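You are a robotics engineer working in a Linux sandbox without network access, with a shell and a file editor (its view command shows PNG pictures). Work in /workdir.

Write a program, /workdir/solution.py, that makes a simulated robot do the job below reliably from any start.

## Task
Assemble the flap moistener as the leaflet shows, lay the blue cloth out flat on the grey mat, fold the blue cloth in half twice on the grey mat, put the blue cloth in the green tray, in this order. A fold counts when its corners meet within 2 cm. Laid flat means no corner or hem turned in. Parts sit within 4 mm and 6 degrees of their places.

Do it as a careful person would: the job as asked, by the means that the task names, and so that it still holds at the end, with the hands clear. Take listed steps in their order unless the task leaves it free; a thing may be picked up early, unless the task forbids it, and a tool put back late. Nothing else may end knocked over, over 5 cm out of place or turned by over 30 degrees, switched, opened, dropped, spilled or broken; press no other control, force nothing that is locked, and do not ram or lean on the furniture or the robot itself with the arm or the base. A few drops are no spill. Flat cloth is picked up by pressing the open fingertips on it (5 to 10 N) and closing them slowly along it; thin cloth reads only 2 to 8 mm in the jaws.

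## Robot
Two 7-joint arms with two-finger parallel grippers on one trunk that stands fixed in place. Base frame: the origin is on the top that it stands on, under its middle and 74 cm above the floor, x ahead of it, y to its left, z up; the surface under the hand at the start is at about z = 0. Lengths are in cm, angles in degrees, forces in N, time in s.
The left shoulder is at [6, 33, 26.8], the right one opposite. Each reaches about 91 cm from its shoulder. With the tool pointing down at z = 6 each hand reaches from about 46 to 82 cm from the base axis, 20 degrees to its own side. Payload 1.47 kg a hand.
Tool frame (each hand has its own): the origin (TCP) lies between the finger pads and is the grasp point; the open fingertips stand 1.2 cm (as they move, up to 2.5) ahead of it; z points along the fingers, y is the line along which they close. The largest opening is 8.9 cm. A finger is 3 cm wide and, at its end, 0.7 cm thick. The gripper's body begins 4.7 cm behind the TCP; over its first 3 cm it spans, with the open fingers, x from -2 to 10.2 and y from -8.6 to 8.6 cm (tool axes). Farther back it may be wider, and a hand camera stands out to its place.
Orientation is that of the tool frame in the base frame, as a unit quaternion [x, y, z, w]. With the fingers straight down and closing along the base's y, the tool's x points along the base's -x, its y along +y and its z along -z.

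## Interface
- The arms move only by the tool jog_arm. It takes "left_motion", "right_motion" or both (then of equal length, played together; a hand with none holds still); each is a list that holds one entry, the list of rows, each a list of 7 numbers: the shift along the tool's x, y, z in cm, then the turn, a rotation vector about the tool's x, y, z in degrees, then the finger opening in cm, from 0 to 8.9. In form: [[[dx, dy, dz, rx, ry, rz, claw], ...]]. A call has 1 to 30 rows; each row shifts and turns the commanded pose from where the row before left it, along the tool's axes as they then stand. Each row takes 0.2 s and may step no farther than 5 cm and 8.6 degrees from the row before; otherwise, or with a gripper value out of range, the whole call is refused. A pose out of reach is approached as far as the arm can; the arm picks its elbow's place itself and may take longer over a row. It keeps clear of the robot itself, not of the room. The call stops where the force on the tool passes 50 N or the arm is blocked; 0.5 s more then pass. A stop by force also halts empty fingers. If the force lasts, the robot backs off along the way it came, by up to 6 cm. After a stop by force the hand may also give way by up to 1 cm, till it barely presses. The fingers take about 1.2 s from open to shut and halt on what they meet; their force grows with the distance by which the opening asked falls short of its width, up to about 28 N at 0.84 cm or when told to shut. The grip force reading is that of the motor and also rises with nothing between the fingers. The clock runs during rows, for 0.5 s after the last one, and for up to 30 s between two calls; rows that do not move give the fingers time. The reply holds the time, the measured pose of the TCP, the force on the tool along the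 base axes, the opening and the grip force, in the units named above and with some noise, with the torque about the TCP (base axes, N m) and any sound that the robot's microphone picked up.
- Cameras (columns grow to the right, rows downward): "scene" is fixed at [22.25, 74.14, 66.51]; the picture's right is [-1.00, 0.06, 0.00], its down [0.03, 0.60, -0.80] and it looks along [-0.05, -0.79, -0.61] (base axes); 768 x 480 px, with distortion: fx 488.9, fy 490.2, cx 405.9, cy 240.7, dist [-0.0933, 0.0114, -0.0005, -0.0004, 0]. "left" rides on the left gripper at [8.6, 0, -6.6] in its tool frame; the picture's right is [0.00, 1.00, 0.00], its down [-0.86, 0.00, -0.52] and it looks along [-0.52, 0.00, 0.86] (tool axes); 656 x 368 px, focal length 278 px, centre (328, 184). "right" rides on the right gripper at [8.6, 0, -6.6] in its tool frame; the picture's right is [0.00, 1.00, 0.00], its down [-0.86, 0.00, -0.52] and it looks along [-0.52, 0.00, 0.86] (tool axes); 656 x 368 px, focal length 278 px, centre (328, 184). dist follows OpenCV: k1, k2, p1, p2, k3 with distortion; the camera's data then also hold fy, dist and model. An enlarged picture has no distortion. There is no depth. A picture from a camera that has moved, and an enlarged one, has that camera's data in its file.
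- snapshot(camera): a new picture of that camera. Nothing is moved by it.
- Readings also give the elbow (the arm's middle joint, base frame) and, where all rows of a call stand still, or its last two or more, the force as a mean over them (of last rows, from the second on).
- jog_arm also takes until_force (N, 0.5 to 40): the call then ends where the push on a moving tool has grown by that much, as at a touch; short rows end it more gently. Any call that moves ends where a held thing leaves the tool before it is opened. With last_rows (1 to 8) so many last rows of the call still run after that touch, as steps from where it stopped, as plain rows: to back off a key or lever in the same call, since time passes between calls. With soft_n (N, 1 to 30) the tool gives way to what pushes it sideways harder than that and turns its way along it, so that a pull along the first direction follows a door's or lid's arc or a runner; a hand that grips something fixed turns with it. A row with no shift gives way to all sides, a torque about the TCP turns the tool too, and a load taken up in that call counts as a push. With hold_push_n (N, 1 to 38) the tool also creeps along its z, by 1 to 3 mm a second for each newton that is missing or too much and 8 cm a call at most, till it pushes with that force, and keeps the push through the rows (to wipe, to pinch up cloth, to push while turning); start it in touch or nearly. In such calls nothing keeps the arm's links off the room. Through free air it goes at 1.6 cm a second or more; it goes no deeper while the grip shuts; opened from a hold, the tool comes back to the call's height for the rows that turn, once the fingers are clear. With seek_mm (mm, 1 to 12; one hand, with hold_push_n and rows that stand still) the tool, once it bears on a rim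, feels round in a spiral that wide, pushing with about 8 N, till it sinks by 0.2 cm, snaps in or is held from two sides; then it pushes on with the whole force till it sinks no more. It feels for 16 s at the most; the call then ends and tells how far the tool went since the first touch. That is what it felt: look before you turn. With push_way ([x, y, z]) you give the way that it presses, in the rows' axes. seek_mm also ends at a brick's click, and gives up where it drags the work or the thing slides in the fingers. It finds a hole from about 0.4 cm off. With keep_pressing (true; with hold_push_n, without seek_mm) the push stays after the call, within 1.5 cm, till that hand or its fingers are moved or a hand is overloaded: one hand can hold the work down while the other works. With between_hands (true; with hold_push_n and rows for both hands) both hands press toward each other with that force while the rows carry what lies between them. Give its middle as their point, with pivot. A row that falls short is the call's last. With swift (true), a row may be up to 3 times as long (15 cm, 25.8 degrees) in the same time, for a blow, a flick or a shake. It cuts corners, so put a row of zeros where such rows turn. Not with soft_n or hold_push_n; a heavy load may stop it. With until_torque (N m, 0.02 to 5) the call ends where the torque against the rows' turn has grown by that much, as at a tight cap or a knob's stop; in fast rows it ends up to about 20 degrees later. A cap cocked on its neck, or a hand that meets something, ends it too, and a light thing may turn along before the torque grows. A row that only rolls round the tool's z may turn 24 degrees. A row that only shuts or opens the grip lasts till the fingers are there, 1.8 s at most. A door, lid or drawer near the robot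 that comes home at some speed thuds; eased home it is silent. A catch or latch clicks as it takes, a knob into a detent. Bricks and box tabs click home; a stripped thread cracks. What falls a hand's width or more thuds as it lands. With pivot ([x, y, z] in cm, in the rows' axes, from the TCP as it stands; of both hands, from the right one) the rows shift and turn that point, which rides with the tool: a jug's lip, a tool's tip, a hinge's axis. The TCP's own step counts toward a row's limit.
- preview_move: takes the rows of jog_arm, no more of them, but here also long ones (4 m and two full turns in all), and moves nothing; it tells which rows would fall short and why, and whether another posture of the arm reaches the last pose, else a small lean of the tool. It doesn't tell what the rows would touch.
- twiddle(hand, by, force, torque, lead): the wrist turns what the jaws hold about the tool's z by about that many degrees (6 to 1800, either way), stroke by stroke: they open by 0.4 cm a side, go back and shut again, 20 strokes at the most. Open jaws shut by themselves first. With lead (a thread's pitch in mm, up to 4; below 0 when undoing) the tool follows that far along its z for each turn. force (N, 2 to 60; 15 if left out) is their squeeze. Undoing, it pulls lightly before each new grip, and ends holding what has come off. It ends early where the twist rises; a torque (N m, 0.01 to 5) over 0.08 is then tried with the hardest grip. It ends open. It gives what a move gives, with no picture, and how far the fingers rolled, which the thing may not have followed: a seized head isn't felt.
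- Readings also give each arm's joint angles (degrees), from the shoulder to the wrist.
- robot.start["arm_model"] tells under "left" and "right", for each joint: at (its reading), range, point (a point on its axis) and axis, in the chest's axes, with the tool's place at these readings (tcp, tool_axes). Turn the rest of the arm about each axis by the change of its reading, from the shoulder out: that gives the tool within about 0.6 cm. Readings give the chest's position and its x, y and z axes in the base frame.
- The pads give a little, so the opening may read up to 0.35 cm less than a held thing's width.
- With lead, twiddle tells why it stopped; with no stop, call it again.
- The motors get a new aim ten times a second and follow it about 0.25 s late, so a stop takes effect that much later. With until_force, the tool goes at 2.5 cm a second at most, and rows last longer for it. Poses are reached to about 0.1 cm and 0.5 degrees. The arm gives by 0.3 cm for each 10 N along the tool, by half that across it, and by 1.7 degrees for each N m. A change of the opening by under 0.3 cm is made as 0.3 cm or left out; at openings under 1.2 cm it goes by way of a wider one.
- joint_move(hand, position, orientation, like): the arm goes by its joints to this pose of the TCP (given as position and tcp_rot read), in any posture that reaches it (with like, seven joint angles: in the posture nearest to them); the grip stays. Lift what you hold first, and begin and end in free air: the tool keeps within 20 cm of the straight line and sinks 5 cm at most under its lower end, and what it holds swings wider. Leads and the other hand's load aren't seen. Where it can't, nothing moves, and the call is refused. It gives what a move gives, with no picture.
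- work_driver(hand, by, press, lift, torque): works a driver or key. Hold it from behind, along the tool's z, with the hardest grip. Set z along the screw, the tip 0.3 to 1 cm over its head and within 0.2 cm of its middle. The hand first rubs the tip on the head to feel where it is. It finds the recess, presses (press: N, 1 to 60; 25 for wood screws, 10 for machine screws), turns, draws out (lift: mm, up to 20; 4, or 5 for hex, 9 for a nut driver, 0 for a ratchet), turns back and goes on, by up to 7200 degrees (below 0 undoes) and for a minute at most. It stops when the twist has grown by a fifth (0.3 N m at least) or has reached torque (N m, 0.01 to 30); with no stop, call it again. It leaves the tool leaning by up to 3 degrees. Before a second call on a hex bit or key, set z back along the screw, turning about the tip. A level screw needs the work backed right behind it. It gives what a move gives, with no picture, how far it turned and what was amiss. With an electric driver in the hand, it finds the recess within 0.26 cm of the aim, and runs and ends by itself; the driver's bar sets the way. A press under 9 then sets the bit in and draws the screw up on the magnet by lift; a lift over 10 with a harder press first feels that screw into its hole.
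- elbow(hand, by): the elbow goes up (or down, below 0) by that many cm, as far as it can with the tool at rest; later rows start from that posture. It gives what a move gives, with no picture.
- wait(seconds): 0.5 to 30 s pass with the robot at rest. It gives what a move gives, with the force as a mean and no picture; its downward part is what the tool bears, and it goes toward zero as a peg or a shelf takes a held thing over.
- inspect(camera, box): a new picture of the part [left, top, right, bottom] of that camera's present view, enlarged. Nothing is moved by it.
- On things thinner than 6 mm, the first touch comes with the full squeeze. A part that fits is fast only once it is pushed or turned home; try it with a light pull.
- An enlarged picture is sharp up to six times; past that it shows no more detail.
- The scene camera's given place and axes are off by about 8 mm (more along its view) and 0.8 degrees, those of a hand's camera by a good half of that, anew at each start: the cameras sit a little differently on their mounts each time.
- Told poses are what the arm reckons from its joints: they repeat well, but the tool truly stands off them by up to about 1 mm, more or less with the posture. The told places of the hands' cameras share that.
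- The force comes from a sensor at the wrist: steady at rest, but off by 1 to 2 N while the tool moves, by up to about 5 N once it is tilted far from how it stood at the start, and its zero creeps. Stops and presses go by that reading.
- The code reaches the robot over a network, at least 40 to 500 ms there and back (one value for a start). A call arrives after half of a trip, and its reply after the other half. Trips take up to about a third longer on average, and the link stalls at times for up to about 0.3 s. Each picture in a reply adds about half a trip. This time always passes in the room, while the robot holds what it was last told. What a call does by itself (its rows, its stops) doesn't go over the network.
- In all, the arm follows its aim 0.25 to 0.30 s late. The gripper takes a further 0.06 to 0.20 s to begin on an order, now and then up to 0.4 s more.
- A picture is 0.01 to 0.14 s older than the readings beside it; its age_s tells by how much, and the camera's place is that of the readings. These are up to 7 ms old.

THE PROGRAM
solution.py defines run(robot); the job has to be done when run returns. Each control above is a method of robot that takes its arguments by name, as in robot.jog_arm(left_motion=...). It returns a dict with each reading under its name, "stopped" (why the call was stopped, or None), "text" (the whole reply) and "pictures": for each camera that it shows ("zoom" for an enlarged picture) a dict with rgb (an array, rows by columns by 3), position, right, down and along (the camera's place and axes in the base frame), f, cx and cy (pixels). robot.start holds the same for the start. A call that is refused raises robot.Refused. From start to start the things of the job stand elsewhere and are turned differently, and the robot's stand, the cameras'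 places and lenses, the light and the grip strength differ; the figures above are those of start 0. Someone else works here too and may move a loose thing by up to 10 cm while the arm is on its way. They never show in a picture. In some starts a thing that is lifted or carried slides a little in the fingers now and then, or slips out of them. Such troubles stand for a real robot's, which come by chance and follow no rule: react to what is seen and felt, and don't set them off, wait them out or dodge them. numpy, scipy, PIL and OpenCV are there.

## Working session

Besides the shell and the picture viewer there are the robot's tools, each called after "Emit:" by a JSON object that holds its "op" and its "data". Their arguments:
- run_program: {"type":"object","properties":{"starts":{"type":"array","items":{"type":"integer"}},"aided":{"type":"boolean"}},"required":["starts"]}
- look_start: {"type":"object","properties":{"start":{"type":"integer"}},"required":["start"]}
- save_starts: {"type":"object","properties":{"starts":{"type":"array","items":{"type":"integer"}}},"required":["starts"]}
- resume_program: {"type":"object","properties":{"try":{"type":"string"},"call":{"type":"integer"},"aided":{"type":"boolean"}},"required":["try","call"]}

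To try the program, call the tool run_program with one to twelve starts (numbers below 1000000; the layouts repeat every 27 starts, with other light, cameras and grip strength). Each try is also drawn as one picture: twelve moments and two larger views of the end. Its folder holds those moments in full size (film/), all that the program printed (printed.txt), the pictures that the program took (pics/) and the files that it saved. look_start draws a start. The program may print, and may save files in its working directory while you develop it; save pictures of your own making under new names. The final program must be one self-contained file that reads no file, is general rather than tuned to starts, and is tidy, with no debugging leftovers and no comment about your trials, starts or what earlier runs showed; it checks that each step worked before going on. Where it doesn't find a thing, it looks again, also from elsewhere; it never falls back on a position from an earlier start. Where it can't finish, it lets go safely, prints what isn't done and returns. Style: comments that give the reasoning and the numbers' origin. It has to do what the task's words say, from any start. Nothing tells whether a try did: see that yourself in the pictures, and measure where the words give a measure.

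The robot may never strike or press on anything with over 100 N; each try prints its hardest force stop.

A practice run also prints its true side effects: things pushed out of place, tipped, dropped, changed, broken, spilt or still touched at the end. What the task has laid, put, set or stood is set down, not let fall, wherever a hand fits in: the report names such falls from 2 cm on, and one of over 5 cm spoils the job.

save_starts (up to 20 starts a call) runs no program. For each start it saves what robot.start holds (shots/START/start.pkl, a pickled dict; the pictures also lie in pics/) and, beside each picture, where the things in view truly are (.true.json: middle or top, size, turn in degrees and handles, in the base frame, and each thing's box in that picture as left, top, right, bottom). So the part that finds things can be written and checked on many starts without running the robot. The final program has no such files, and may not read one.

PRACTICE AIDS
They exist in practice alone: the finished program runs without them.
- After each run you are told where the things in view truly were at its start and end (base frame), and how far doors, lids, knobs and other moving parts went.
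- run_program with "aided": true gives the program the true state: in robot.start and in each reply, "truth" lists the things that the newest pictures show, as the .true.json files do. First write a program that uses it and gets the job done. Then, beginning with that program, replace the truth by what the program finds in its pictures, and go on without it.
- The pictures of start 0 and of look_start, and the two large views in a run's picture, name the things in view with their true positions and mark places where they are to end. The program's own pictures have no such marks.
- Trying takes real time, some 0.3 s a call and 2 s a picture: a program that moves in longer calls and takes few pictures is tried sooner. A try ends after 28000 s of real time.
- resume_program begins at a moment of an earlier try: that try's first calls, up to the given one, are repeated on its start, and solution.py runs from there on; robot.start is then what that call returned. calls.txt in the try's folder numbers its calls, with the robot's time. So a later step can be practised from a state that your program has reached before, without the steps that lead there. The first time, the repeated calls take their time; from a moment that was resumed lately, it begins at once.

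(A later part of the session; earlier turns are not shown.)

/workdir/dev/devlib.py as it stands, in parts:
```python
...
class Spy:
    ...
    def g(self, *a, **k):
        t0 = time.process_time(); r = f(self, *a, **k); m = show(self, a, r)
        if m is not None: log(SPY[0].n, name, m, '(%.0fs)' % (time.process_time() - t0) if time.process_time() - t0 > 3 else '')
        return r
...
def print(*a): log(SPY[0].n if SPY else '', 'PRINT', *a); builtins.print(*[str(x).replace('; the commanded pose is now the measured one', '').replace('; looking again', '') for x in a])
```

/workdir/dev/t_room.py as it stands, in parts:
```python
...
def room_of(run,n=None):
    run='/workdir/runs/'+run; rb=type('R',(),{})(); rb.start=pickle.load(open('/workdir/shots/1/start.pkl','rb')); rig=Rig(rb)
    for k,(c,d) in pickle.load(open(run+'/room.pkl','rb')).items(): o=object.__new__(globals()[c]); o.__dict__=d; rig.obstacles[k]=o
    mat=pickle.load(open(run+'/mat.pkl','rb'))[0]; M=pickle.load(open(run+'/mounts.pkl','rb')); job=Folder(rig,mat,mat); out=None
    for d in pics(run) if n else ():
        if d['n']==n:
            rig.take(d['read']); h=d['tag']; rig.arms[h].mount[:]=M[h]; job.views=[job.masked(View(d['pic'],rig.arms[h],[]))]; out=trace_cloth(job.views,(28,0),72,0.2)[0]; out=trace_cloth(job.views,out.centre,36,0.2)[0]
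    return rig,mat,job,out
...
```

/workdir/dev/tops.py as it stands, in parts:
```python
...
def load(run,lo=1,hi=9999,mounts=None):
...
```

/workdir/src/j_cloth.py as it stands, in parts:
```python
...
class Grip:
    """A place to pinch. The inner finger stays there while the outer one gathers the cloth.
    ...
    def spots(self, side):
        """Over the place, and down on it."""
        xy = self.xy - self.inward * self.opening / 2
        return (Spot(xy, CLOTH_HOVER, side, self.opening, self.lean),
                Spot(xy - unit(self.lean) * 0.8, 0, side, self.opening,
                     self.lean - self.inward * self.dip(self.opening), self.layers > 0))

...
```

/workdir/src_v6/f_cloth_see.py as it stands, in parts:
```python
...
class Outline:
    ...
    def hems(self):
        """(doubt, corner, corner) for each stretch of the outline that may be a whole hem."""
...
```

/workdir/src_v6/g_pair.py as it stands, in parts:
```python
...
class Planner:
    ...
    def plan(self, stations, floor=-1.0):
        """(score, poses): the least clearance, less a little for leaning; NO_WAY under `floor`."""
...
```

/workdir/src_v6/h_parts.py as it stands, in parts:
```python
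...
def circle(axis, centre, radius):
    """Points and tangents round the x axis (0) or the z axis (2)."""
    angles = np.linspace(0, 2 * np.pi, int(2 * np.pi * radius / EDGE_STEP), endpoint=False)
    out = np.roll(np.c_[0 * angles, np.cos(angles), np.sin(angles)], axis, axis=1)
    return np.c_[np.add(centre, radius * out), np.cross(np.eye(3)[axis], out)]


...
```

View /workdir/view/a.png

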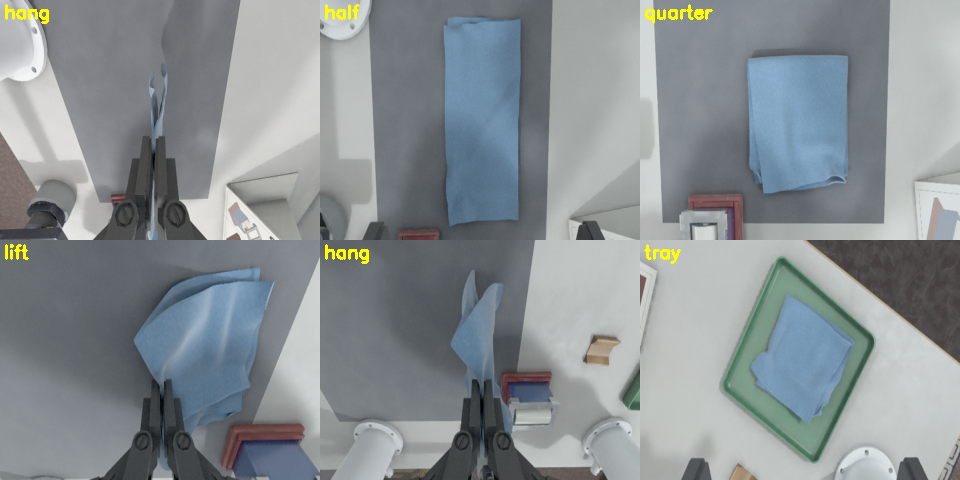

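```bash
cd /workdir/dev; cat > lanes.py <<'EOF'
import json,glob,numpy as np,cv2
ims=[]
for s in range(27):
    T={}
    for f in glob.glob(f'/workdir/shots/{s}/**/*.true.json',recursive=True):
        d=json.load(open(f)); d=d if isinstance(d,list) else d.get('things',d)
        for x in d: T.setdefault(x['name'],{}).update(x)
    im=np.full((250,190,3),255,np.uint8); P=lambda p:(int((p[0]+15)*2),int((50-p[1])*2))
    for n,c in (('grey mat',(200,200,200)),('green tray',(0,160,0)),('moistener leaflet',(0,0,0)),('moistener foot',(0,0,255)),('roller chock',(0,120,200))):
        x=T.get(n)
        if not x: continue
        ctr=(x.get('centre') or x.get('top'))[:2]; sz=x.get('size',[46,34])[:2]
        cv2.fillPoly(im,[np.array([P(p) for p in cv2.boxPoints((tuple(ctr),tuple(sz),x['yaw']))])],c)
    for b in ((6,33),(6,-33),(0,0)): cv2.circle(im,P(b),13 if b[0] else 8,(200,100,0),-1)
    cv2.putText(im,str(s),(150,20),0,0.6,(0,0,0),2); im[:,-1]=0; im[-1]=0; ims.append(im)
ims.append(ims[0]*0)
cv2.imwrite('/workdir/view/a.png',np.vstack([np.hstack(ims[i:i+7]) for i in range(0,28,7)])); print(T['roller chock']['size'])
EOF
python3 lanes.py; cat ../src/e_room.py | sed -n 95,205p; sed -n 80,137p ../src/a_head.py
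```

```text
[5.0, 4.8, 1.2]
            best = (np.sum(on), yaw, (points[on, :2] @ way(yaw), np.median(foot[on])))
    if best[1] is None:
        return None
    (_, yaw, (along, foot)), (length, depth, height) = best, LEAFLET_SIZE
    # On that plane the views agree on the paper's two ends: light inside, darker outside.
    middles = np.median(along) + np.arange(-length / 2, length / 2, 0.3)
    s, z = np.meshgrid(middles, np.arange(2, height - 2, 0.5))
    support = 0 * middles
    for view, end in itertools.product(views, (-1, 1)):
        inner, outer = (view.project(np.dstack(
            [s + end * (length / 2 + step), foot + z * np.tan(np.radians(Board.LEAN)), z])
            @ turn(UP, yaw).T) for step in (-0.5, 0.5))
        fall = view.sample(brightness(view), inner) - view.sample(brightness(view), outer)
        support += (np.clip(fall, -0.1, 0.1) * view.shows(inner) * view.shows(outer)).sum(axis=0)
    centre = way(yaw) * middles[np.argmax(support)] + way(yaw + 90) * (foot + depth / 2)
    return Board(centre, yaw, length + 1, depth, height)


def hide_leaflet(view, leaflet):
    """Blank the leaflet in a view: its drawings have the colours of the things themselves."""
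    corners = leaflet.corners()
    corners[1::4] += leaflet.axes[:, 1] * LEAFLET_SIZE[2] * np.tan(np.radians(Board.LEAN))
    corners[3::4] = corners[1::4]
    eye, axes = view.pose()
    edges = np.vstack([np.linspace(a, b, 20) for a, b in itertools.combinations(corners, 2)])
    ahead = edges[(edges - eye) @ axes[:, 2] > 5]
    if len(ahead) > 2:
        view.hide(ahead)


def patch(views, cue, level, z, least_area, kind=Box):
    """The box round the largest patch of the top where a cue passes a level, or None."""
    chart = Chart((28, 0), 72, 0.5)
    mask = np.nan_to_num(chart.merge(views, cue, z)) > level
    labels, count = ndimage.label(ndimage.binary_opening(mask, iterations=2))
    sizes = np.bincount(labels.ravel())[1:] * chart.step ** 2
    if count == 0 or sizes.max() < least_area:
        return None
    xy, size, yaw = cv2.minAreaRect(np.float32(chart.xy[labels == np.argmax(sizes) + 1]))
    return kind(xy, yaw, size[0] + 1, size[1] + 1, 2 * z)


def tint(view, red, green, blue):
    """A mix of the colours' logarithms, less that of the light top, whose tint is the light's."""
    mix = view.log @ np.float32([red, green, blue])
    light = brightness(view)
    plain = (light > np.percentile(light, 50)) & (np.ptp(view.log, axis=2) < 0.25)
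    return mix - (np.median(mix[plain]) if plain.any() else 0.0)


def yellowness(view):
    return np.minimum(tint(view, 0, 1, -1), 1.2 - 2 * tint(view, 1, -1, 0))


def greenness(view):
    return np.minimum(tint(view, -1, 1, 0), tint(view, 0, 1, -1))


def find_tray(rig, views):
    """Note the tray as these views show it, or else as new ones do, and return it."""
    for _ in range(4):
        tray = patch(views, greenness, 0.12, 1.1, 120, Tray) if views else None
        if tray is not None:
            rig.obstacles["tray"] = tray
            if np.abs(2 * tray.half[:2] - TRAY_SIDE - 1).max() < 2:
                return tray
        if "tray" not in rig.obstacles:
            break
        views = views + [rig.look_down(rig.obstacles["tray"].corners()[::2], 46,
                                       not_from=views[-1].pose()[0] if views else None)]
    raise Trouble("the tray is not to be seen")


def survey_pose(arm, pitch, spin):
    """A pose high over the top and in front of the mast, where nothing can stand."""
    r = hand_down(-15, pitch) @ turn(UP, -spin)
    p = np.array([30.0, 16.0, 66.0]) + 24.7 * r[:, 2]
    mirror = np.diag([1, -arm.mirror, 1])
    return mirror @ p, mirror @ r @ mirror, FULL_OPEN


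def survey(rig):
    """Look all round, calibrate the cameras and note the room. Returns the mat and the views."""
    arms, views = list(rig.arms.values()), []
    rig.move_both([{arm: (at(arm.p, max(arm.p[2], 37)), arm.r, FULL_OPEN) for arm in arms}], 4.5)
    homes = {arm: arm.posture(*survey_pose(arm, 12, 0)[:2]) for arm in arms}
    for arm in sorted(arms, key=lambda a: -gap(rig.bulk(a, homes[a]), rig.bulk(rig.other(a)))):
        rig.repose(arm, homes[arm])
    for turns in (((12, 0), (12, 80), (30, 60), (42, 0), (30, -60), (12, -80)),
                  ((0, -40), (25, -100), (25, 0), (0, 40), (25, 110))):
        for pitch, spin in turns:
            rig.move_both([{arm: survey_pose(arm, pitch, spin) for arm in arms}], 4.5)
            views += [rig.look(arm) for arm in arms]
        mat = find_mat(views)
        if mat is not None:
            mat, doubt = calibrate(views, mat)
            leaflet = find_leaflet(views)
            if leaflet is not None and max(doubt.values()) < 0.25:
                break
    else:
        raise Trouble("the mat or the leaflet is not to be seen")
    back = way(mat[2] + 90) * np.sign(way(mat[2] + 90) @ leaflet.axes[:2, 1])
    rig.obstacles.update(leaflet=leaflet, wall=Wall(mat[:2] + back * WALL_FROM_MAT, back))
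    for view in views:
        hide_leaflet(view, leaflet)
    shirts = patch(views, yellowness, 0.5, 3.5, 80)
    if shirts is not None:
        rig.obstacles["shirts"] = shirts
    return mat, views




def side_of(r):
    """The heading toward which the camera of a hand with these axes stands out."""
    return heading(r[:2, 0] + np.array([-r[1, 1], r[0, 1]]))


class Box:
    """An upright box that the arms keep away from."""

    def __init__(self, xy, yaw, length, width, top, bottom=0.0):
        self.centre = at(xy, (top + bottom) / 2)
        self.axes = turn(UP, yaw)
        self.half = np.array([length, width, top - bottom]) / 2

    def distance(self, points):
        d = np.abs((points - self.centre) @ self.axes) - self.half
        return np.linalg.norm(np.maximum(d, 0), axis=1) + np.minimum(d.max(axis=1), 0)

    def corners(self):
        signs = np.array(list(itertools.product((-1, 1), repeat=3)))
        return self.centre + (signs * self.half) @ self.axes.T


class Wall:
    """The half space beyond an upright plane."""

    def __init__(self, xy, normal):
        self.xy, self.normal = np.asarray(xy, float), unit(normal)

    def distance(self, points):
        return (self.xy - points[:, :2]) @ self.normal


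class Tray(Box):
    """A box of which only the rim stands in the way."""

    def inside(self, points):
        """How far these points lie within its rim, seen from above."""
        local = (points[:, :2] - self.centre[:2]) @ self.axes[:2, :2]
        return (self.half[:2] - np.abs(local)).min(axis=1)

    def distance(self, points):
        return np.maximum(super().distance(points), self.inside(points))


class Board(Box):
    """A box whose front (its own -y side) leans back from the foot: the leaflet on its stand."""

    LEAN = 29.6      # measured on the leaflet's print

    def distance(self, points):
        local = (points - self.centre) @ self.axes + self.half
        front = local[:, 2] * np.sin(np.radians(self.LEAN)) - local[:, 1] * np.cos(
            np.radians(self.LEAN))
        return np.maximum(super().distance(points), front)
```

View /workdir/view/a.png

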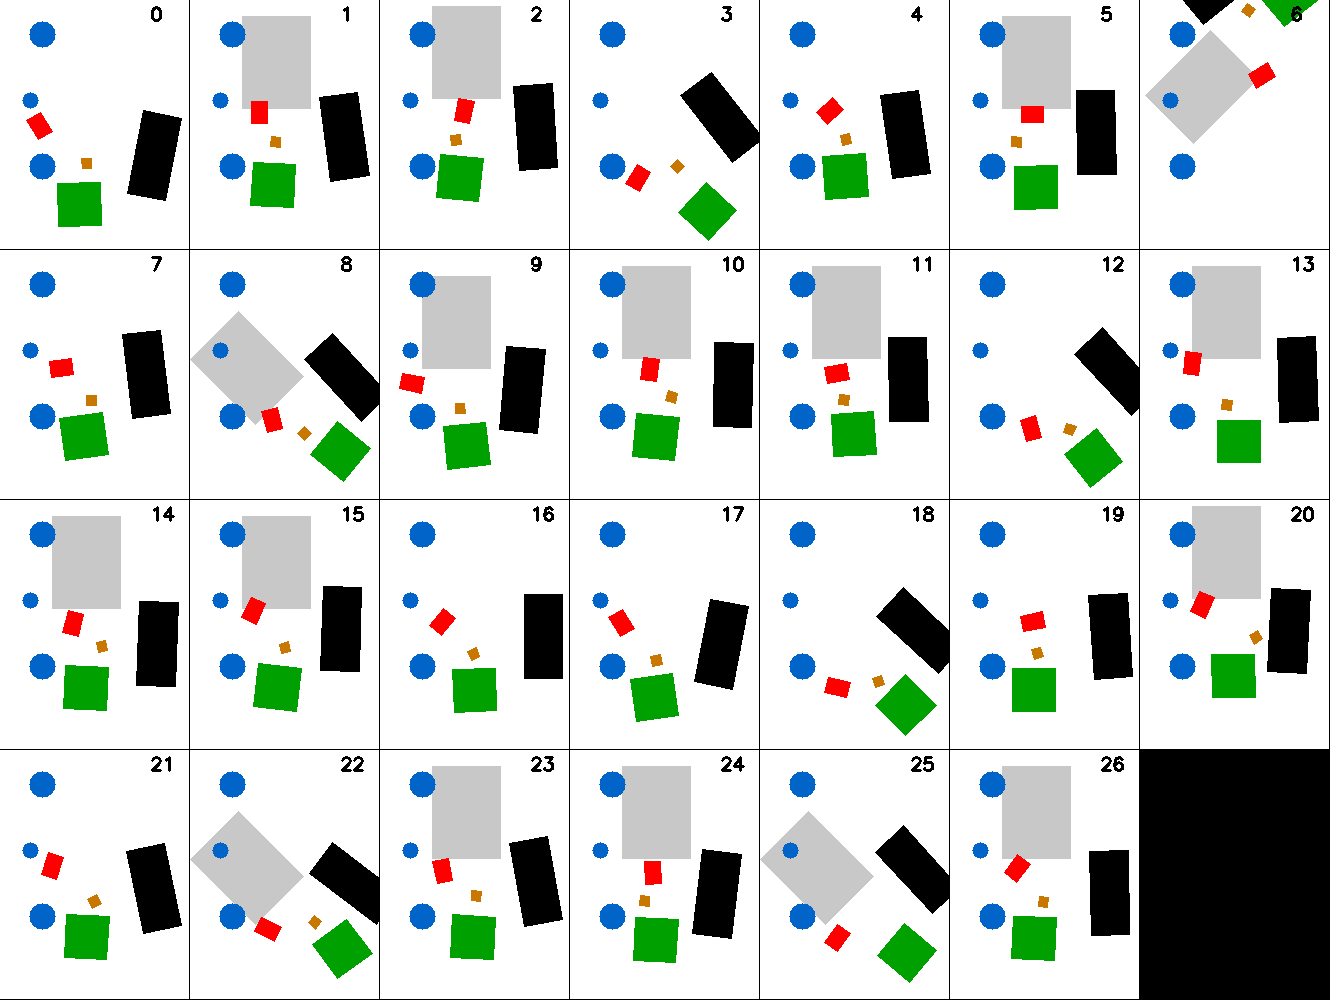

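```bash
cd /workdir/dev; export OMP_NUM_THREADS=1; python3 guards.py 058 2>&1 | cut -c1-260 | head -30; python3 cl.py 058_start3 058_start8 | cut -c1-150
```

```text
058_start1 474 [('right', "the arm would meet the robot's body")] gap 4.3 L0 Rbody2 mast 20.6 16.5 L [ 13   5  -4 145   1  28 -40] [45.6 26.8  5.4] R [72 41  6 88 -5 51 37] [20.3 27.7  5.4]
058_start1 518 [('right', "the arm would meet the robot's body")] gap 3.9 L0 Rbody9 mast 20.6 18.4 L [ 14   4  -5 145   0  29 -40] [45.5 26.9  5.9] R [  61   43   21   87  -18   53 -134] [19.9 28.   5.7]
058_start13 297 [('right', 'the arm is stretched')] gap 7.7 Lf R6 mast 19.3 12.7 L [-25 -34  -2 125  -1  88   1] [32.9 47.2 36.6] R [71 78  0 26  3 74 26] [28.8 36.7  2.6]
058_start15 599 [('right', '1 is at the shoulder')] gap 7.1 Lbody12 Rbody13 mast 19.8 12.4 L [40 40  7 78 -2 93 55] [41.3 -3.2 11.7] R [-21 -11  61 157 -89 -13 175] [27.7 -2.1  8.5]
058_start17 172 [('left', 'the arm is stretched')] gap 9.5 Lbody12 Rbody13 mast 18.8 20.9 L [ 46  49  14  28 -10 102  53] [ 47.7 -17.2  33.2] R [ 30 -53  10 141   7  92  37] [ 21.  -17.3  32.4]
058_start21 565 [('right', "the arm would meet the robot's body")] gap 2.4 Lbody12 Rbody13 mast 20.6 7.7 L [ 34  30  19 104 -14  84  59] [34.1  3.1  8. ] R [ -4  28  84 160  56 -37  46] [22.7  4.3  7.5]
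058_start3 205 [('right', 'right hand')] gap 15.2 Lbody13 Rbody13 mast 10.5 17.3 L [ 78 -55   3 149   3  85  -9] [ 8.6 11.4 28.7] R [ 61 -86   3 156   4 110 -26] [  8.3 -24.9  28.4]
058_start3 234 [('right', 'left hand')] gap 13.6 Lbody13 Rbody13 mast 9.9 16.9 L [ 76 -52   5 148   4  84 -11] [ 8.5 10.4 28.3] R [ 54 -86   6 156   6 109 -33] [  8.7 -24.3  28.4]
058_start8 137 [('right', 'the arm would meet the other arm')] gap -0.2 L5 Rbody12 mast 16.9 20.8 L [69 48  6 59 -4 66  0] [ 27.2 -34.6  16.5] R [ 26 -25  16 118   6  85 -19] [30.7 -7.1 36.4]
058_start8 155 [('left', 'the arm would meet the other arm')] gap -0.5 L6 R5 mast 20.8 7.2 L [ 30  24  62  77 -22  91  60] [ 19.6 -19.8  35.8] R [ 87 -15   2 111   0  84   0] [ 6.7  6.9 35.9]

== 058_start3
 | CLOTH BEGINS 215.5
146 A0.22 long 20 | trail (6s)
159 A0.58 long 38 | stretch 33.5 | spread34FT
175 A0.43 long 36 | !stopped in row 11 (left hand): the held thing left the tool; the commanded pose is now the measured one
195 A0.46 long 33 sides [36.7 25.7 29.7 10.4] cut [0.7 12.4 0.2 3.9] over 15.5 T0.46 | stretch 35.3 | spread34FT
211 A0.43 long 35 | trail
224 A0.43 long 32 | stretch 33.8 | spread34FT
249 A0.53 long 35 sides [29.5 19.7 24.1 31.0] cut [0.4 4.0 -0.0 6.0] over 16.9 T0.53 | stretch 19.6 | spread24FT
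266 A0.77 long 36 | stretch 24.7 | spread24FT
282 A0.95 long 40 sides [28.6 28.2 28.3 27.4] cut [0.7 3.0 1.9 2.3] over 5.0 T0.94 | sF | sT | sT | sT
305 A0.98 long 40 sides [28.4 28.6 28.7 27.4] cut [0.6 2.8 0.5 0.8] over 4.9 T0.96 | sT
314 A0.98 long 40 sides [28.5 28.5 28.7 27.4] cut [0.6 2.8 0.4 0.9] over 5.0 T0.96 | sT | sT
328 A0.98 long 40 sides [28.6 28.6 28.6 27.5] cut [0.7 2.8 0.4 0.7] over 5.0 T0.96 | stretch 23.3 | !stopped in row 24 (right hand): the held thing le
349 A0.95 long 39 sides [27.9 27.7 29.0 27.5] cut [0.5 0.4 2.7 1.1] over 3.6 T0.94 | sT | sT
365 A0.97 long 40 sides [28.8 27.6 28.4 28.1] cut [0.7 0.7 2.0 0.7] over 8.3 T0.97 | sF | plan_next -1.5 | bring [29.1 -10.6] -> [20.6 -13.1]
377 A0.99 long 40 sides [28.7 29.0 27.7 28.4] cut [0.7 0.6 2.6 0.4] over 0.3 T0.98 | sT | sF | sT
396 A1.00 long 40 sides [28.5 28.8 28.3 28.3] cut [0.7 0.5 1.2 0.4] over 0.8 T0.99 | sT
404 A1.00 long 40 sides [28.5 28.8 28.3 28.2] cut [0.7 0.5 1.1 0.4] over 0.8 T0.99 | sT
412 A1.01 long 40 sides [28.5 28.9 28.4 28.2] cut [0.6 0.5 1.0 0.4] over 1.0 T0.99 | plan_next -0.7 | bring [21.7 -13.6] -> [20.6 -13.1]
423 A1.01 long 40 sides [29.0 28.4 28.5 28.3] cut [0.7 0.5 1.0 0.5] over -0.1 T0.98 | plan_next -1.5 | bring [20.7 -13.3] -> [24.8 -14.5]
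432 A1.00 long 40 sides [28.9 28.1 28.5 28.2] cut [0.7 0.6 0.6 0.5] over 6.2 T0.99 | plan_next 0.3 | !stopped in row 21 (left hand): the arm was block
450 A0.51 long 32 sides [14.3 28.7 14.1 29.5] cut [0.8 0.6 0.3 1.4] over 1.9 T0.52 | ## folds 1 carried 0 ways [149] misfit 1.1 D 1.6 (xy 1.6) 1.9 (xy
469 A0.51 long 32 sides [14.6 28.5 14.0 29.6] cut [1.0 0.5 0.3 1.1] over 1.7 T0.52 | ## folds 1 carried 0 ways [152] misfit 1.2 D 1.6 (xy 1.6) 1.9 (xy
477 A0.52 long 32 sides [14.3 28.7 14.3 29.4] cut [0.8 0.5 0.3 1.3] over -0.6 T0.52 | ## folds 1 carried 0 ways [180] misfit 1.1 D 1.6 (xy 1.6) 1.9 (x
485 A0.51 long 32 sides [14.5 28.6 14.0 29.5] cut [0.8 0.7 0.2 1.1] over 5.7 T0.52 | ## folds 1 carried 0 ways [180] misfit 1.1 D 1.6 (xy 1.6) 1.9 (xy
504 A0.25 long 20 sides [14.8 14.3 13.9 14.4] cut [0.1 1.5 0.4 0.2] over -4.2 T0.26 | ## folds 2 carried 0 ways [-180, -89] misfit 0.6 D 2.6 xy 1.9 | 
513 A0.26 long 21 sides [14.8 14.4 13.9 14.4] cut [0.1 0.9 0.3 0.3] over -4.2 T0.27 | ## folds 2 carried 0 ways [-174, -85] misfit 0.7 D 2.2 xy 2.1 | 
527 A0.26 long 21 sides [14.4 13.9 14.4 14.9] cut [0.9 0.3 0.4 0.1] over 1.3 T0.27 | ## folds 2 carried 0 ways [180, -93] misfit 0.7 D 2.2 xy 2.1 | pl
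545 A0.26 long 20 sides [15.0 13.9 14.2 15.6] cut [1.6 0.5 0.1 0.3] over 1.1 T0.27 | trail
560 A0.26 long 22 sides [15.4 15.4 13.2 14.0] cut [0.6 0.8 0.9 0.1] over 12.9 T0.27 | trail
576 A0.28 long 22 sides [15.6 14.8 15.7 14.1] cut [0.4 1.3 0.7 0.1] over 1.3 T0.28 | trail | PRINT Giving up: the cloth is not folded in the tray. | P
== 058_start8
 | CLOTH BEGINS 210.4 | !the cloth is not to be seen
162 A0.18 long 21 | trail
175 A0.46 long 32 sides [22.7 20.1 35.0 9.4] cut [0.8 -0.0 2.2 2.6] over 20.7 T0.47 | stretch 28.3 | !the hands have no room to lay the cloth
198 A0.45 long 35 | stretch 31.4 | spread34FT
216 A0.40 long 34 | spread24FF | spread24FF | trail
228 A0.44 long 31 | p l 0.0 0.00 | p l 0.6 0.32 | stretch 32.9 | spread34FT
249 A0.62 long 35 | spread24FF | spread24FF | spread24FF | spread24FF | p l 0.0 0.00 | p l 0.6 0.32 | trail
265 A0.36 long 37 | !stopped in row 14 (right hand): the held thing left the tool; the commanded pose is now the measured one
285 A0.54 long 38 | !stopped in row 3 (left hand): the held thing left the tool; the commanded pose is now the measured one
302 A0.55 long 38 | stretch 38.0 | spread34FT
318 A0.53 long 40 sides [8. 22.7 46.3 27.3] cut [-1.3 0.1 1.2 7.3] over 20.3 T0.54 | spread24FF | spread24FF | trail
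330 A0.36 long 37 | spread34FF | p r 0.0 0.04 | p r 0.6 0.44 | trail (3s)
351 A0.51 long 37 sides [30.1 17.5 28.2 18.7] cut [1.0 4.0 2.4 2.3] over 6.1 T0.52 | stretch 37.2 | !the cloth slipped out of the fingers
374 A0.49 long 39 sides [20.3 39.8 21.9 10.4] cut [0.6 0.4 1.9 -0.1] over 17.6 T0.51 | p r 0.0 0.04 | p r 0.6 0.32 | stretch 36.7 | spread34FT
394 A0.48 long 38 sides [5.1 22.3 44.2 28.1] cut [-1.5 -0.4 1.1 5.9] over 19.2 T0.5 | spread24FF | spread24FF | trail
406 A0.49 long 37 sides [11.2 28.1 18. 35.7] cut [6.4 0.6 5.0 0.6] over 21.0 T0.5 | !the cloth does not come taut
428 A0.32 long 33 | !the cloth does not come taut
450 A0.33 long 33 | p r 0.0 0.04 | p r 0.6 0.24 | stretch 36.0 | spread34FT
471 A0.41 long 36 | trail
490 A0.42 long 34 | spread34FF | p l 0.0 0.00 | p l 0.6 0.80 | trail
505 A0.44 long 37 | stretch 37.4 | spread34FT
521 A0.46 long 37 sides [10.1 17.6 41.3 24.0] cut [-1.7 0.8 4.0 0.7] over 16.8 T0.48 | spread24FF | spread24FF | trail
532 A0.43 long 33 | stretch 33.0 | spread34FT
548 A0.46 long 36 sides [23.9 39.6 17.0 11.8] cut [-0.7 0.5 4.3 0.4] over 18.3 T0.48 | spread24FF | spread24FF | spread24FF | trail
559 A0.40 long 29 | trail
571 A0.45 long 33 | stretch 32.7 | spread34FT
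588 A0.61 long 37 | spread24FF | spread24FF | spread24FF | spread24FF | trail
600 A0.47 long 37 sides [37.1 22.1 29.4 8.8] cut [0.2 9.3 0.1 0.4] over 16.8 T0.48 | stretch 35.7 | spread34FT
616 A0.42 long 38 | spread24FF | spread24FF | trail
628 A0.31 long 29 | trail | PRINT Giving up: the cloth is not folded in the tray. | PRINT Not done: lay the cloth flat, fold it and put it in the tray
```

```bash
cd /workdir; sed -n 1,125p src/b_arm.py; cat dev/t_room.py | head -40; cat dev/ed.py
```

```text
# ---------------------------------------------------------------------------------------------
# The arms: kinematics, clearance and paths
# ---------------------------------------------------------------------------------------------

FULL_OPEN = 8.9
CAMERA_AT = np.array([8.6, 0.0, -6.6])     # the hand's camera in tool axes, from the data sheet
CAMERA_LEAN = 31.2                         # it looks this far across the tool's z

# Capsules (link, from, to, radius) round the right arm stretched upward, from the foot of its
# first axis, fitted to its outline in the scene camera. The left arm is its mirror image.
LINK_SHAPES = [
    (0, (0, 0, 2), (0, 0, 16), 5.4), (1, (0, 0, 16), (0, 0, 27), 5.0),
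    (2, (0, 0, 27), (0, 6.5, 27), 4.8), (2, (0, 6.5, 27), (0, 6.5, 37), 4.6),
    (2, (0, 6.5, 37), (0, 0, 41), 4.6), (3, (0, 0, 41), (0, 0, 50), 4.6),
    (3, (0, 0, 50), (5, 0, 56), 4.6), (4, (5, 0, 56), (5, -8, 56), 4.6),
    (4, (5, -8, 56), (-2.5, -7, 65), 4.4), (4, (-2.5, -7, 65), (-2.5, 0, 68), 4.4),
    (5, (-2.5, 0, 68), (-2.5, 0, 76), 4.2), (5, (-2.5, 0, 76), (-2.5, -6, 84), 3.2),
    (5, (-2.5, -6, 84), (-2.5, -6, 90), 3.4), (6, (-2.5, -2, 90), (-2.5, 2, 90), 4.2),
    (6, (-2.5, 0, 90), (-10, 0, 90), 4.2), (6, (-10, 0, 90), (-10, 0, 101), 4.2)]
# The camera mast between the arms: its foot, its bracket and its pole, measured likewise.
MAST_SHAPES = [((0, 0, 0), (0, 0, 6), 6.0), ((-8, 0, 11.5), (3.5, 0, 11.5), 3.8),
               ((-1, 0, 14), (-18, 0, 80), 2.6)]


def beads(a, b, radius):
    """A capsule as a row of spheres (x, y, z, radius)."""
    count = int(np.ceil(dist(a, b) / radius)) + 1
    return np.c_[np.linspace(a, b, count), np.full(count, radius)]


def gap(a, b):
    """The least distance between two sets of spheres."""
    return float((cdist(a[:, :3], b[:, :3]) - a[:, 3:] - b[:, 3]).min())


MAST = np.vstack([beads(*shape) for shape in MAST_SHAPES])


def tip_lead(opening):
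    """How far the fingertips stand ahead of the TCP.

    The fingers ride on 5.5 cm links: 1.2 cm when open, 2.5 cm at most, as touching the top
    confirms.
    """
    return 5.5 * np.sqrt(1 - ((opening - 1.807) / 11) ** 2) - 3.004


@functools.lru_cache(maxsize=64)
def hand_shape(opening):
    """Spheres round the gripper in tool axes: the fingers, and the rest with the camera.

    Measured with the other hand's camera: a pad is 4 cm long, a backing doubles its thickness
    from 0.9 cm behind the tip on, and then the links bow outward.
    """
    tip, half = tip_lead(opening), opening / 2
    fingers = [(x, s * (half + 0.36), tip - back, 0.38) for s in (-1, 1)
               for x in (-1.15, 0, 1.15) for back in (0.38, 2.0, 3.6)]
    fingers += [(0, s * (half + 0.7), tip - back, 0.75) for s in (-1, 1) for back in (1.5, 3.0)]
    rest = [(0, s * y, z, r) for s in (-1, 1) for y, z, r in (
        (half + 1.0, tip - 5.0, 1.1), (half + 2.7, tip - 6.2, 1.0),
        (4.1 + 0.38 * opening, -4.4 - 0.28 * opening, 1.2), (3, -6.9, 2.4), (2, -9.5, 3.8))]
    rest += [(0, 0, -6.9, 2.4), (0, 0, -13, 4.0), (-4.5, 0, -10, 2.6), (8.4, 0, -6.9, 2.2),
             (5.5, 0, -9.5, 1.6)]
    return np.array(fingers), np.array(rest)


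def finger_outlines(opening):
    """The corners of the pads, backings and links of both fingers, in tool axes."""
    tip, half = tip_lead(opening), opening / 2
    pieces = ((1.6, ((-0.1, -0.1), (0.85, -0.1), (-0.1, 4.2), (0.85, 4.2))),
              (0.95, ((0.5, 0.8), (1.55, 0.8), (0.5, 4.2), (1.55, 4.2))),
              (1.6, ((0.1, 3.9), (2.0, 3.9), (4.8, 6.3), (-1.0, 6.3))))
    return [np.array([(x, side * (half + out), tip - back) for x in (-width, width)
                      for out, back in profile]) for side in (-1, 1) for width, profile in pieces]


class Arm:
    """One arm's model and its present state."""

    def __init__(self, name, start):
        self.name = name
        model, chest = start["arm_model"][name], np.array(start["chest position"])
        self.limits = np.array(model["range"])
        # Refer the told model to the posture with all joints at zero.
        self.points = np.array(model["point"]) + chest
        self.axes = np.array([unit(a) for a in model["axis"]])
        self.tcp = np.array(model["tcp"]) + chest
        self.tool = Rotation.from_matrix(np.array(model["tool_axes"]).T).as_matrix()
        self.tcp, self.tool, self.points, self.axes, _ = self.chain(-np.array(model["at"]))
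        self.base = self.points[0, :2]
        self.mirror = np.sign(self.axes[0, 2])
        foot, flip = at(self.base, 0), np.array([1, self.mirror, 1])
        shapes = [(link, beads(foot + flip * a, foot + flip * b, r))
                  for link, a, b, r in LINK_SHAPES]
        self.link_of = np.concatenate([np.full(len(s), link) for link, s in shapes])
        self.shape = np.vstack([s for _, s in shapes])
        self.mount = np.zeros(6)
        self.busy = False
        self.halts = []          # poses at which the robot's own guard has stopped this arm
        self.read(start)
        self.aim_p, self.aim_r, self.claw = self.p, self.r, FULL_OPEN
        picture = start["pictures"][name]
        self.focal, self.frame = picture["f"], np.array(np.shape(picture["rgb"])[1::-1])

    def read(self, reply):
        name = self.name
        self.p = np.array(reply[name + "_position"])
        self.r = Rotation.from_quat(reply[name + "_tcp_rot"]).as_matrix()
        self.q = np.array(reply[name + "_joint angles"])
        self.force = np.array(reply[name + "_wrist_force"])
        self.opening = reply[name + "_opening"]

    def tips(self):
        return self.p + self.r[:, 2] * tip_lead(self.opening)

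    def frame_round(self, points):
        """The box of the camera's picture, in its own proportions, that holds these points."""
        local = ((points - self.p) @ self.r - CAMERA_AT) @ turn((0, 1, 0), -CAMERA_LEAN)
        pixels = np.c_[local[:, 1], -local[:, 0]] / local[:, 2:] * self.focal + self.frame / 2
        low, high = np.clip(pixels.min(axis=0) - 12, 0, None), pixels.max(axis=0) + 12
        size = self.frame * np.clip(((high - low) / self.frame).max(), 0.4, 1)
        corner = np.clip((low + high - size) / 2, 0, self.frame - size)
        return [int(v) for v in (*corner, *(corner + size))]

    def chain(self, q):
# offline: a run's room, and the outline at one of its looks
from draw import *
from tops import pics
def room_of(run,n=None):
    run='/workdir/runs/'+run; rb=type('R',(),{})(); rb.start=pickle.load(open('/workdir/shots/1/start.pkl','rb')); rig=Rig(rb)
    for k,(c,d) in pickle.load(open(run+'/room.pkl','rb')).items(): o=object.__new__(globals()[c]); o.__dict__=d; rig.obstacles[k]=o
    mat=pickle.load(open(run+'/mat.pkl','rb'))[0]; M=pickle.load(open(run+'/mounts.pkl','rb')); job=Folder(rig,mat,mat); out=None
    for d in pics(run) if n else ():
        if d['n']==n:
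            rig.take(d['read']); h=d['tag']; rig.arms[h].mount[:]=M[h]; job.views=[job.masked(View(d['pic'],rig.arms[h],[]))]; out=trace_cloth(job.views,(28,0),72,0.2)[0]; out=trace_cloth(job.views,out.centre,36,0.2)[0]
    return rig,mat,job,out
def survey_views(run):
    run='/workdir/runs/'+run; rb=type('R',(),{})(); rb.start=pickle.load(open('/workdir/shots/1/start.pkl','rb')); rig=Rig(rb); M=pickle.load(open(run+'/mounts.pkl','rb')); vs=[]; T={}
    for d in pics(run):
        for t in d['truth'] or []: T.setdefault(t['name'],t)
        h=d['tag']
        if h in HANDS and d['pic']['position'][2]>44 and d['n']<42 and len(vs)==(d['n']-4)//3*2+(d['n']-4)%3-1:
            rig.take(d['read']); arm=rig.arms[h]; arm.mount[:]=M[h]; o=rig.other(arm)
            vs.append(View(d['pic'],arm,np.vstack([MAST,arm.spheres(arm.q,arm.opening)[0][arm.link_of<=4],*o.spheres(o.q,o.opening)])))
    return vs,T
def sub(f,a,b):
    f='/workdir/'+f; s=open(f).read(); assert s.count(a)==1,(f,a,s.count(a)); open(f,'w').write(s.replace(a,b))
def cut(f,a,b,new=''):
    f='/workdir/'+f; s=open(f).read(); assert s.count(a)==1,(f,a,s.count(a)); i=s.index(a); j=s.index(b,i) if b else len(s); open(f,'w').write(s[:i]+new+s[j:]); return s[i:j]
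A,B,C,D,E,F,G,H,I,J,K,M=['src/'+x+'.py' for x in 'a_head b_arm c_robot d_camera e_room f_cloth_see g_pair h_parts i_assemble j_cloth k_fold m_run'.split()]
```

```bash
cd /workdir/dev; cp -r ../src ../src_v7; export OMP_NUM_THREADS=1; cat draw.py | head -30; cat > t_x.py <<'EOF'
from t_room import *
import time
ims=[]
for n in (216,249,318,394,521,548,588,616):
    rig,mat,job,o=room_of('058_start8',n); job.home=np.array([22,-12.])
    beds=job.beds(True); hs=[h for h in o.hems()[:4] if h[0]<1+o.area/28.4**2]
    msg=[]
    for d,first,last in hs:
        ok=0
        for corners in ((last,first),(first,last)):
            grips=dict(zip(job.arms,map(Grip.on,corners)))
            for sides in itertools.product(*(g.sides for g in grips.values())):
                down=[dict(zip(job.arms,s)) for s in zip(*(g.spots(x) for g,x in zip(grips.values(),sides)))]
                ok+=job.planner.plan(down)[1] is not None
        msg.append('%.1f %s %s downs %d'%(d,first.xy.round(0),last.xy.round(0),ok))
    print(n,len(beds),*msg,sep=' | ')
print([(round(b[0],1),b[1].round(0).tolist(),round(b[2])) for b in beds[:12]])
EOF
python3 t_x.py; H=40 python3 seq.py 6 0.9 058_start8 200 330
```

```text
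from t_plan import *
def draw(rig,mat,quads=(),marks=(),S=4,title=''):
    im=np.full((130*S,110*S,3),255,np.uint8); P=lambda p:np.int32((np.array(p)[...,1::-1]*(-1,-1)+(50,85))*S) if 0 else np.int32(np.stack([(np.array(p)[...,0]+25)*S,(60-np.array(p)[...,1])*S],-1))
    cv2.fillPoly(im,[P(rectangle_at(mat[:2],way(mat[2]),46,34))],(215,215,215)); n=rig.obstacles['wall'].normal
    for d in (-30,48.5): cv2.line(im,*[tuple(P(mat[:2]+n*d+left_of(n)*s).tolist()) for s in (-150,150)],(0,0,0),1)
    for k,t in rig.obstacles.items():
        if k!='wall': cv2.polylines(im,[P(rectangle_at(t.centre[:2],t.axes[:2,0],*2*t.half[:2]))],1,(0,0,200),1)
    for c,r in (((0,0),6),((6,33),5.4),((6,-33),5.4)): cv2.circle(im,P(c).tolist(),int(r*S),(0,0,0),-1)
    for c in ((6,33),(6,-33)): cv2.circle(im,P(c).tolist(),int(22*S),(150,150,150),1)
    for q,col in zip(quads,((255,0,0),(0,160,0),(200,0,200),(0,150,200))*3): cv2.polylines(im,[P(q)],1,col,2)
    for m in marks: cv2.circle(im,P(m).tolist(),2,(0,140,255),-1)
    cv2.putText(im,title,(5,20),0,.6,(0,0,0),1); return im
def chock(rig,T):
    t=T.get('roller chock') or T['white roller']; rig.obstacles['chock']=Box(t['centre'],t['yaw'],5.5,5.5,1.2)
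if __name__=='__main__':
    ims=[]
    for s in map(int,sys.argv[1:]):
        rig,T,mat,job=setup(s); chock(rig,T); ims.append(draw(rig,mat,[rectangle_at(job.on_mat(-18,2),way(mat[2]),28.4,28.4)],title=str(s)))
    cv2.imwrite('../view/a.png',np.hstack(ims))
216 | 0 | 0.7 [19. -7.] [ 37. -24.] downs 6 | 1.0 [36. 10.] [19. -7.] downs 8
249 | 0 | 0.4 [ 39. -20.] [38.  9.] downs 2 | 0.8 [38.  9.] [14. -3.] downs 6 | 1.0 [14. -3.] [ 32. -24.] downs 8 | 1.6 [14. -3.] [ 28. -23.] downs 8
318 | 0 | 0.5 [33. 14.] [18. -8.] downs 7 | 0.6 [18. -8.] [ 38. -25.] downs 8 | 1.4 [18. -8.] [ 39. -22.] downs 8
394 | 0 | 0.4 [34. 13.] [18. -8.] downs 6 | 0.9 [18. -8.] [ 38. -24.] downs 8
521 | 0 | 0.7 [18. -1.] [ 37. -21.] downs 8 | 1.0 [18. -1.] [ 34. -22.] downs 8
548 | 0 | 0.9 [39. 12.] [19. -6.] downs 8 | 1.2 [34. 13.] [19. -6.] downs 6
588 | 0 | 0.6 [38. 12.] [17. -5.] downs 6 | 0.8 [17. -5.] [ 37. -25.] downs 8 | 1.0 [36. 12.] [17. -5.] downs 8 | 1.0 [17. -5.] [ 34. -28.] downs 8
616 | 0 | 0.9 [20. -7.] [ 37. -26.] downs 8 | 1.0 [38. 12.] [20. -7.] downs 8
[]
```

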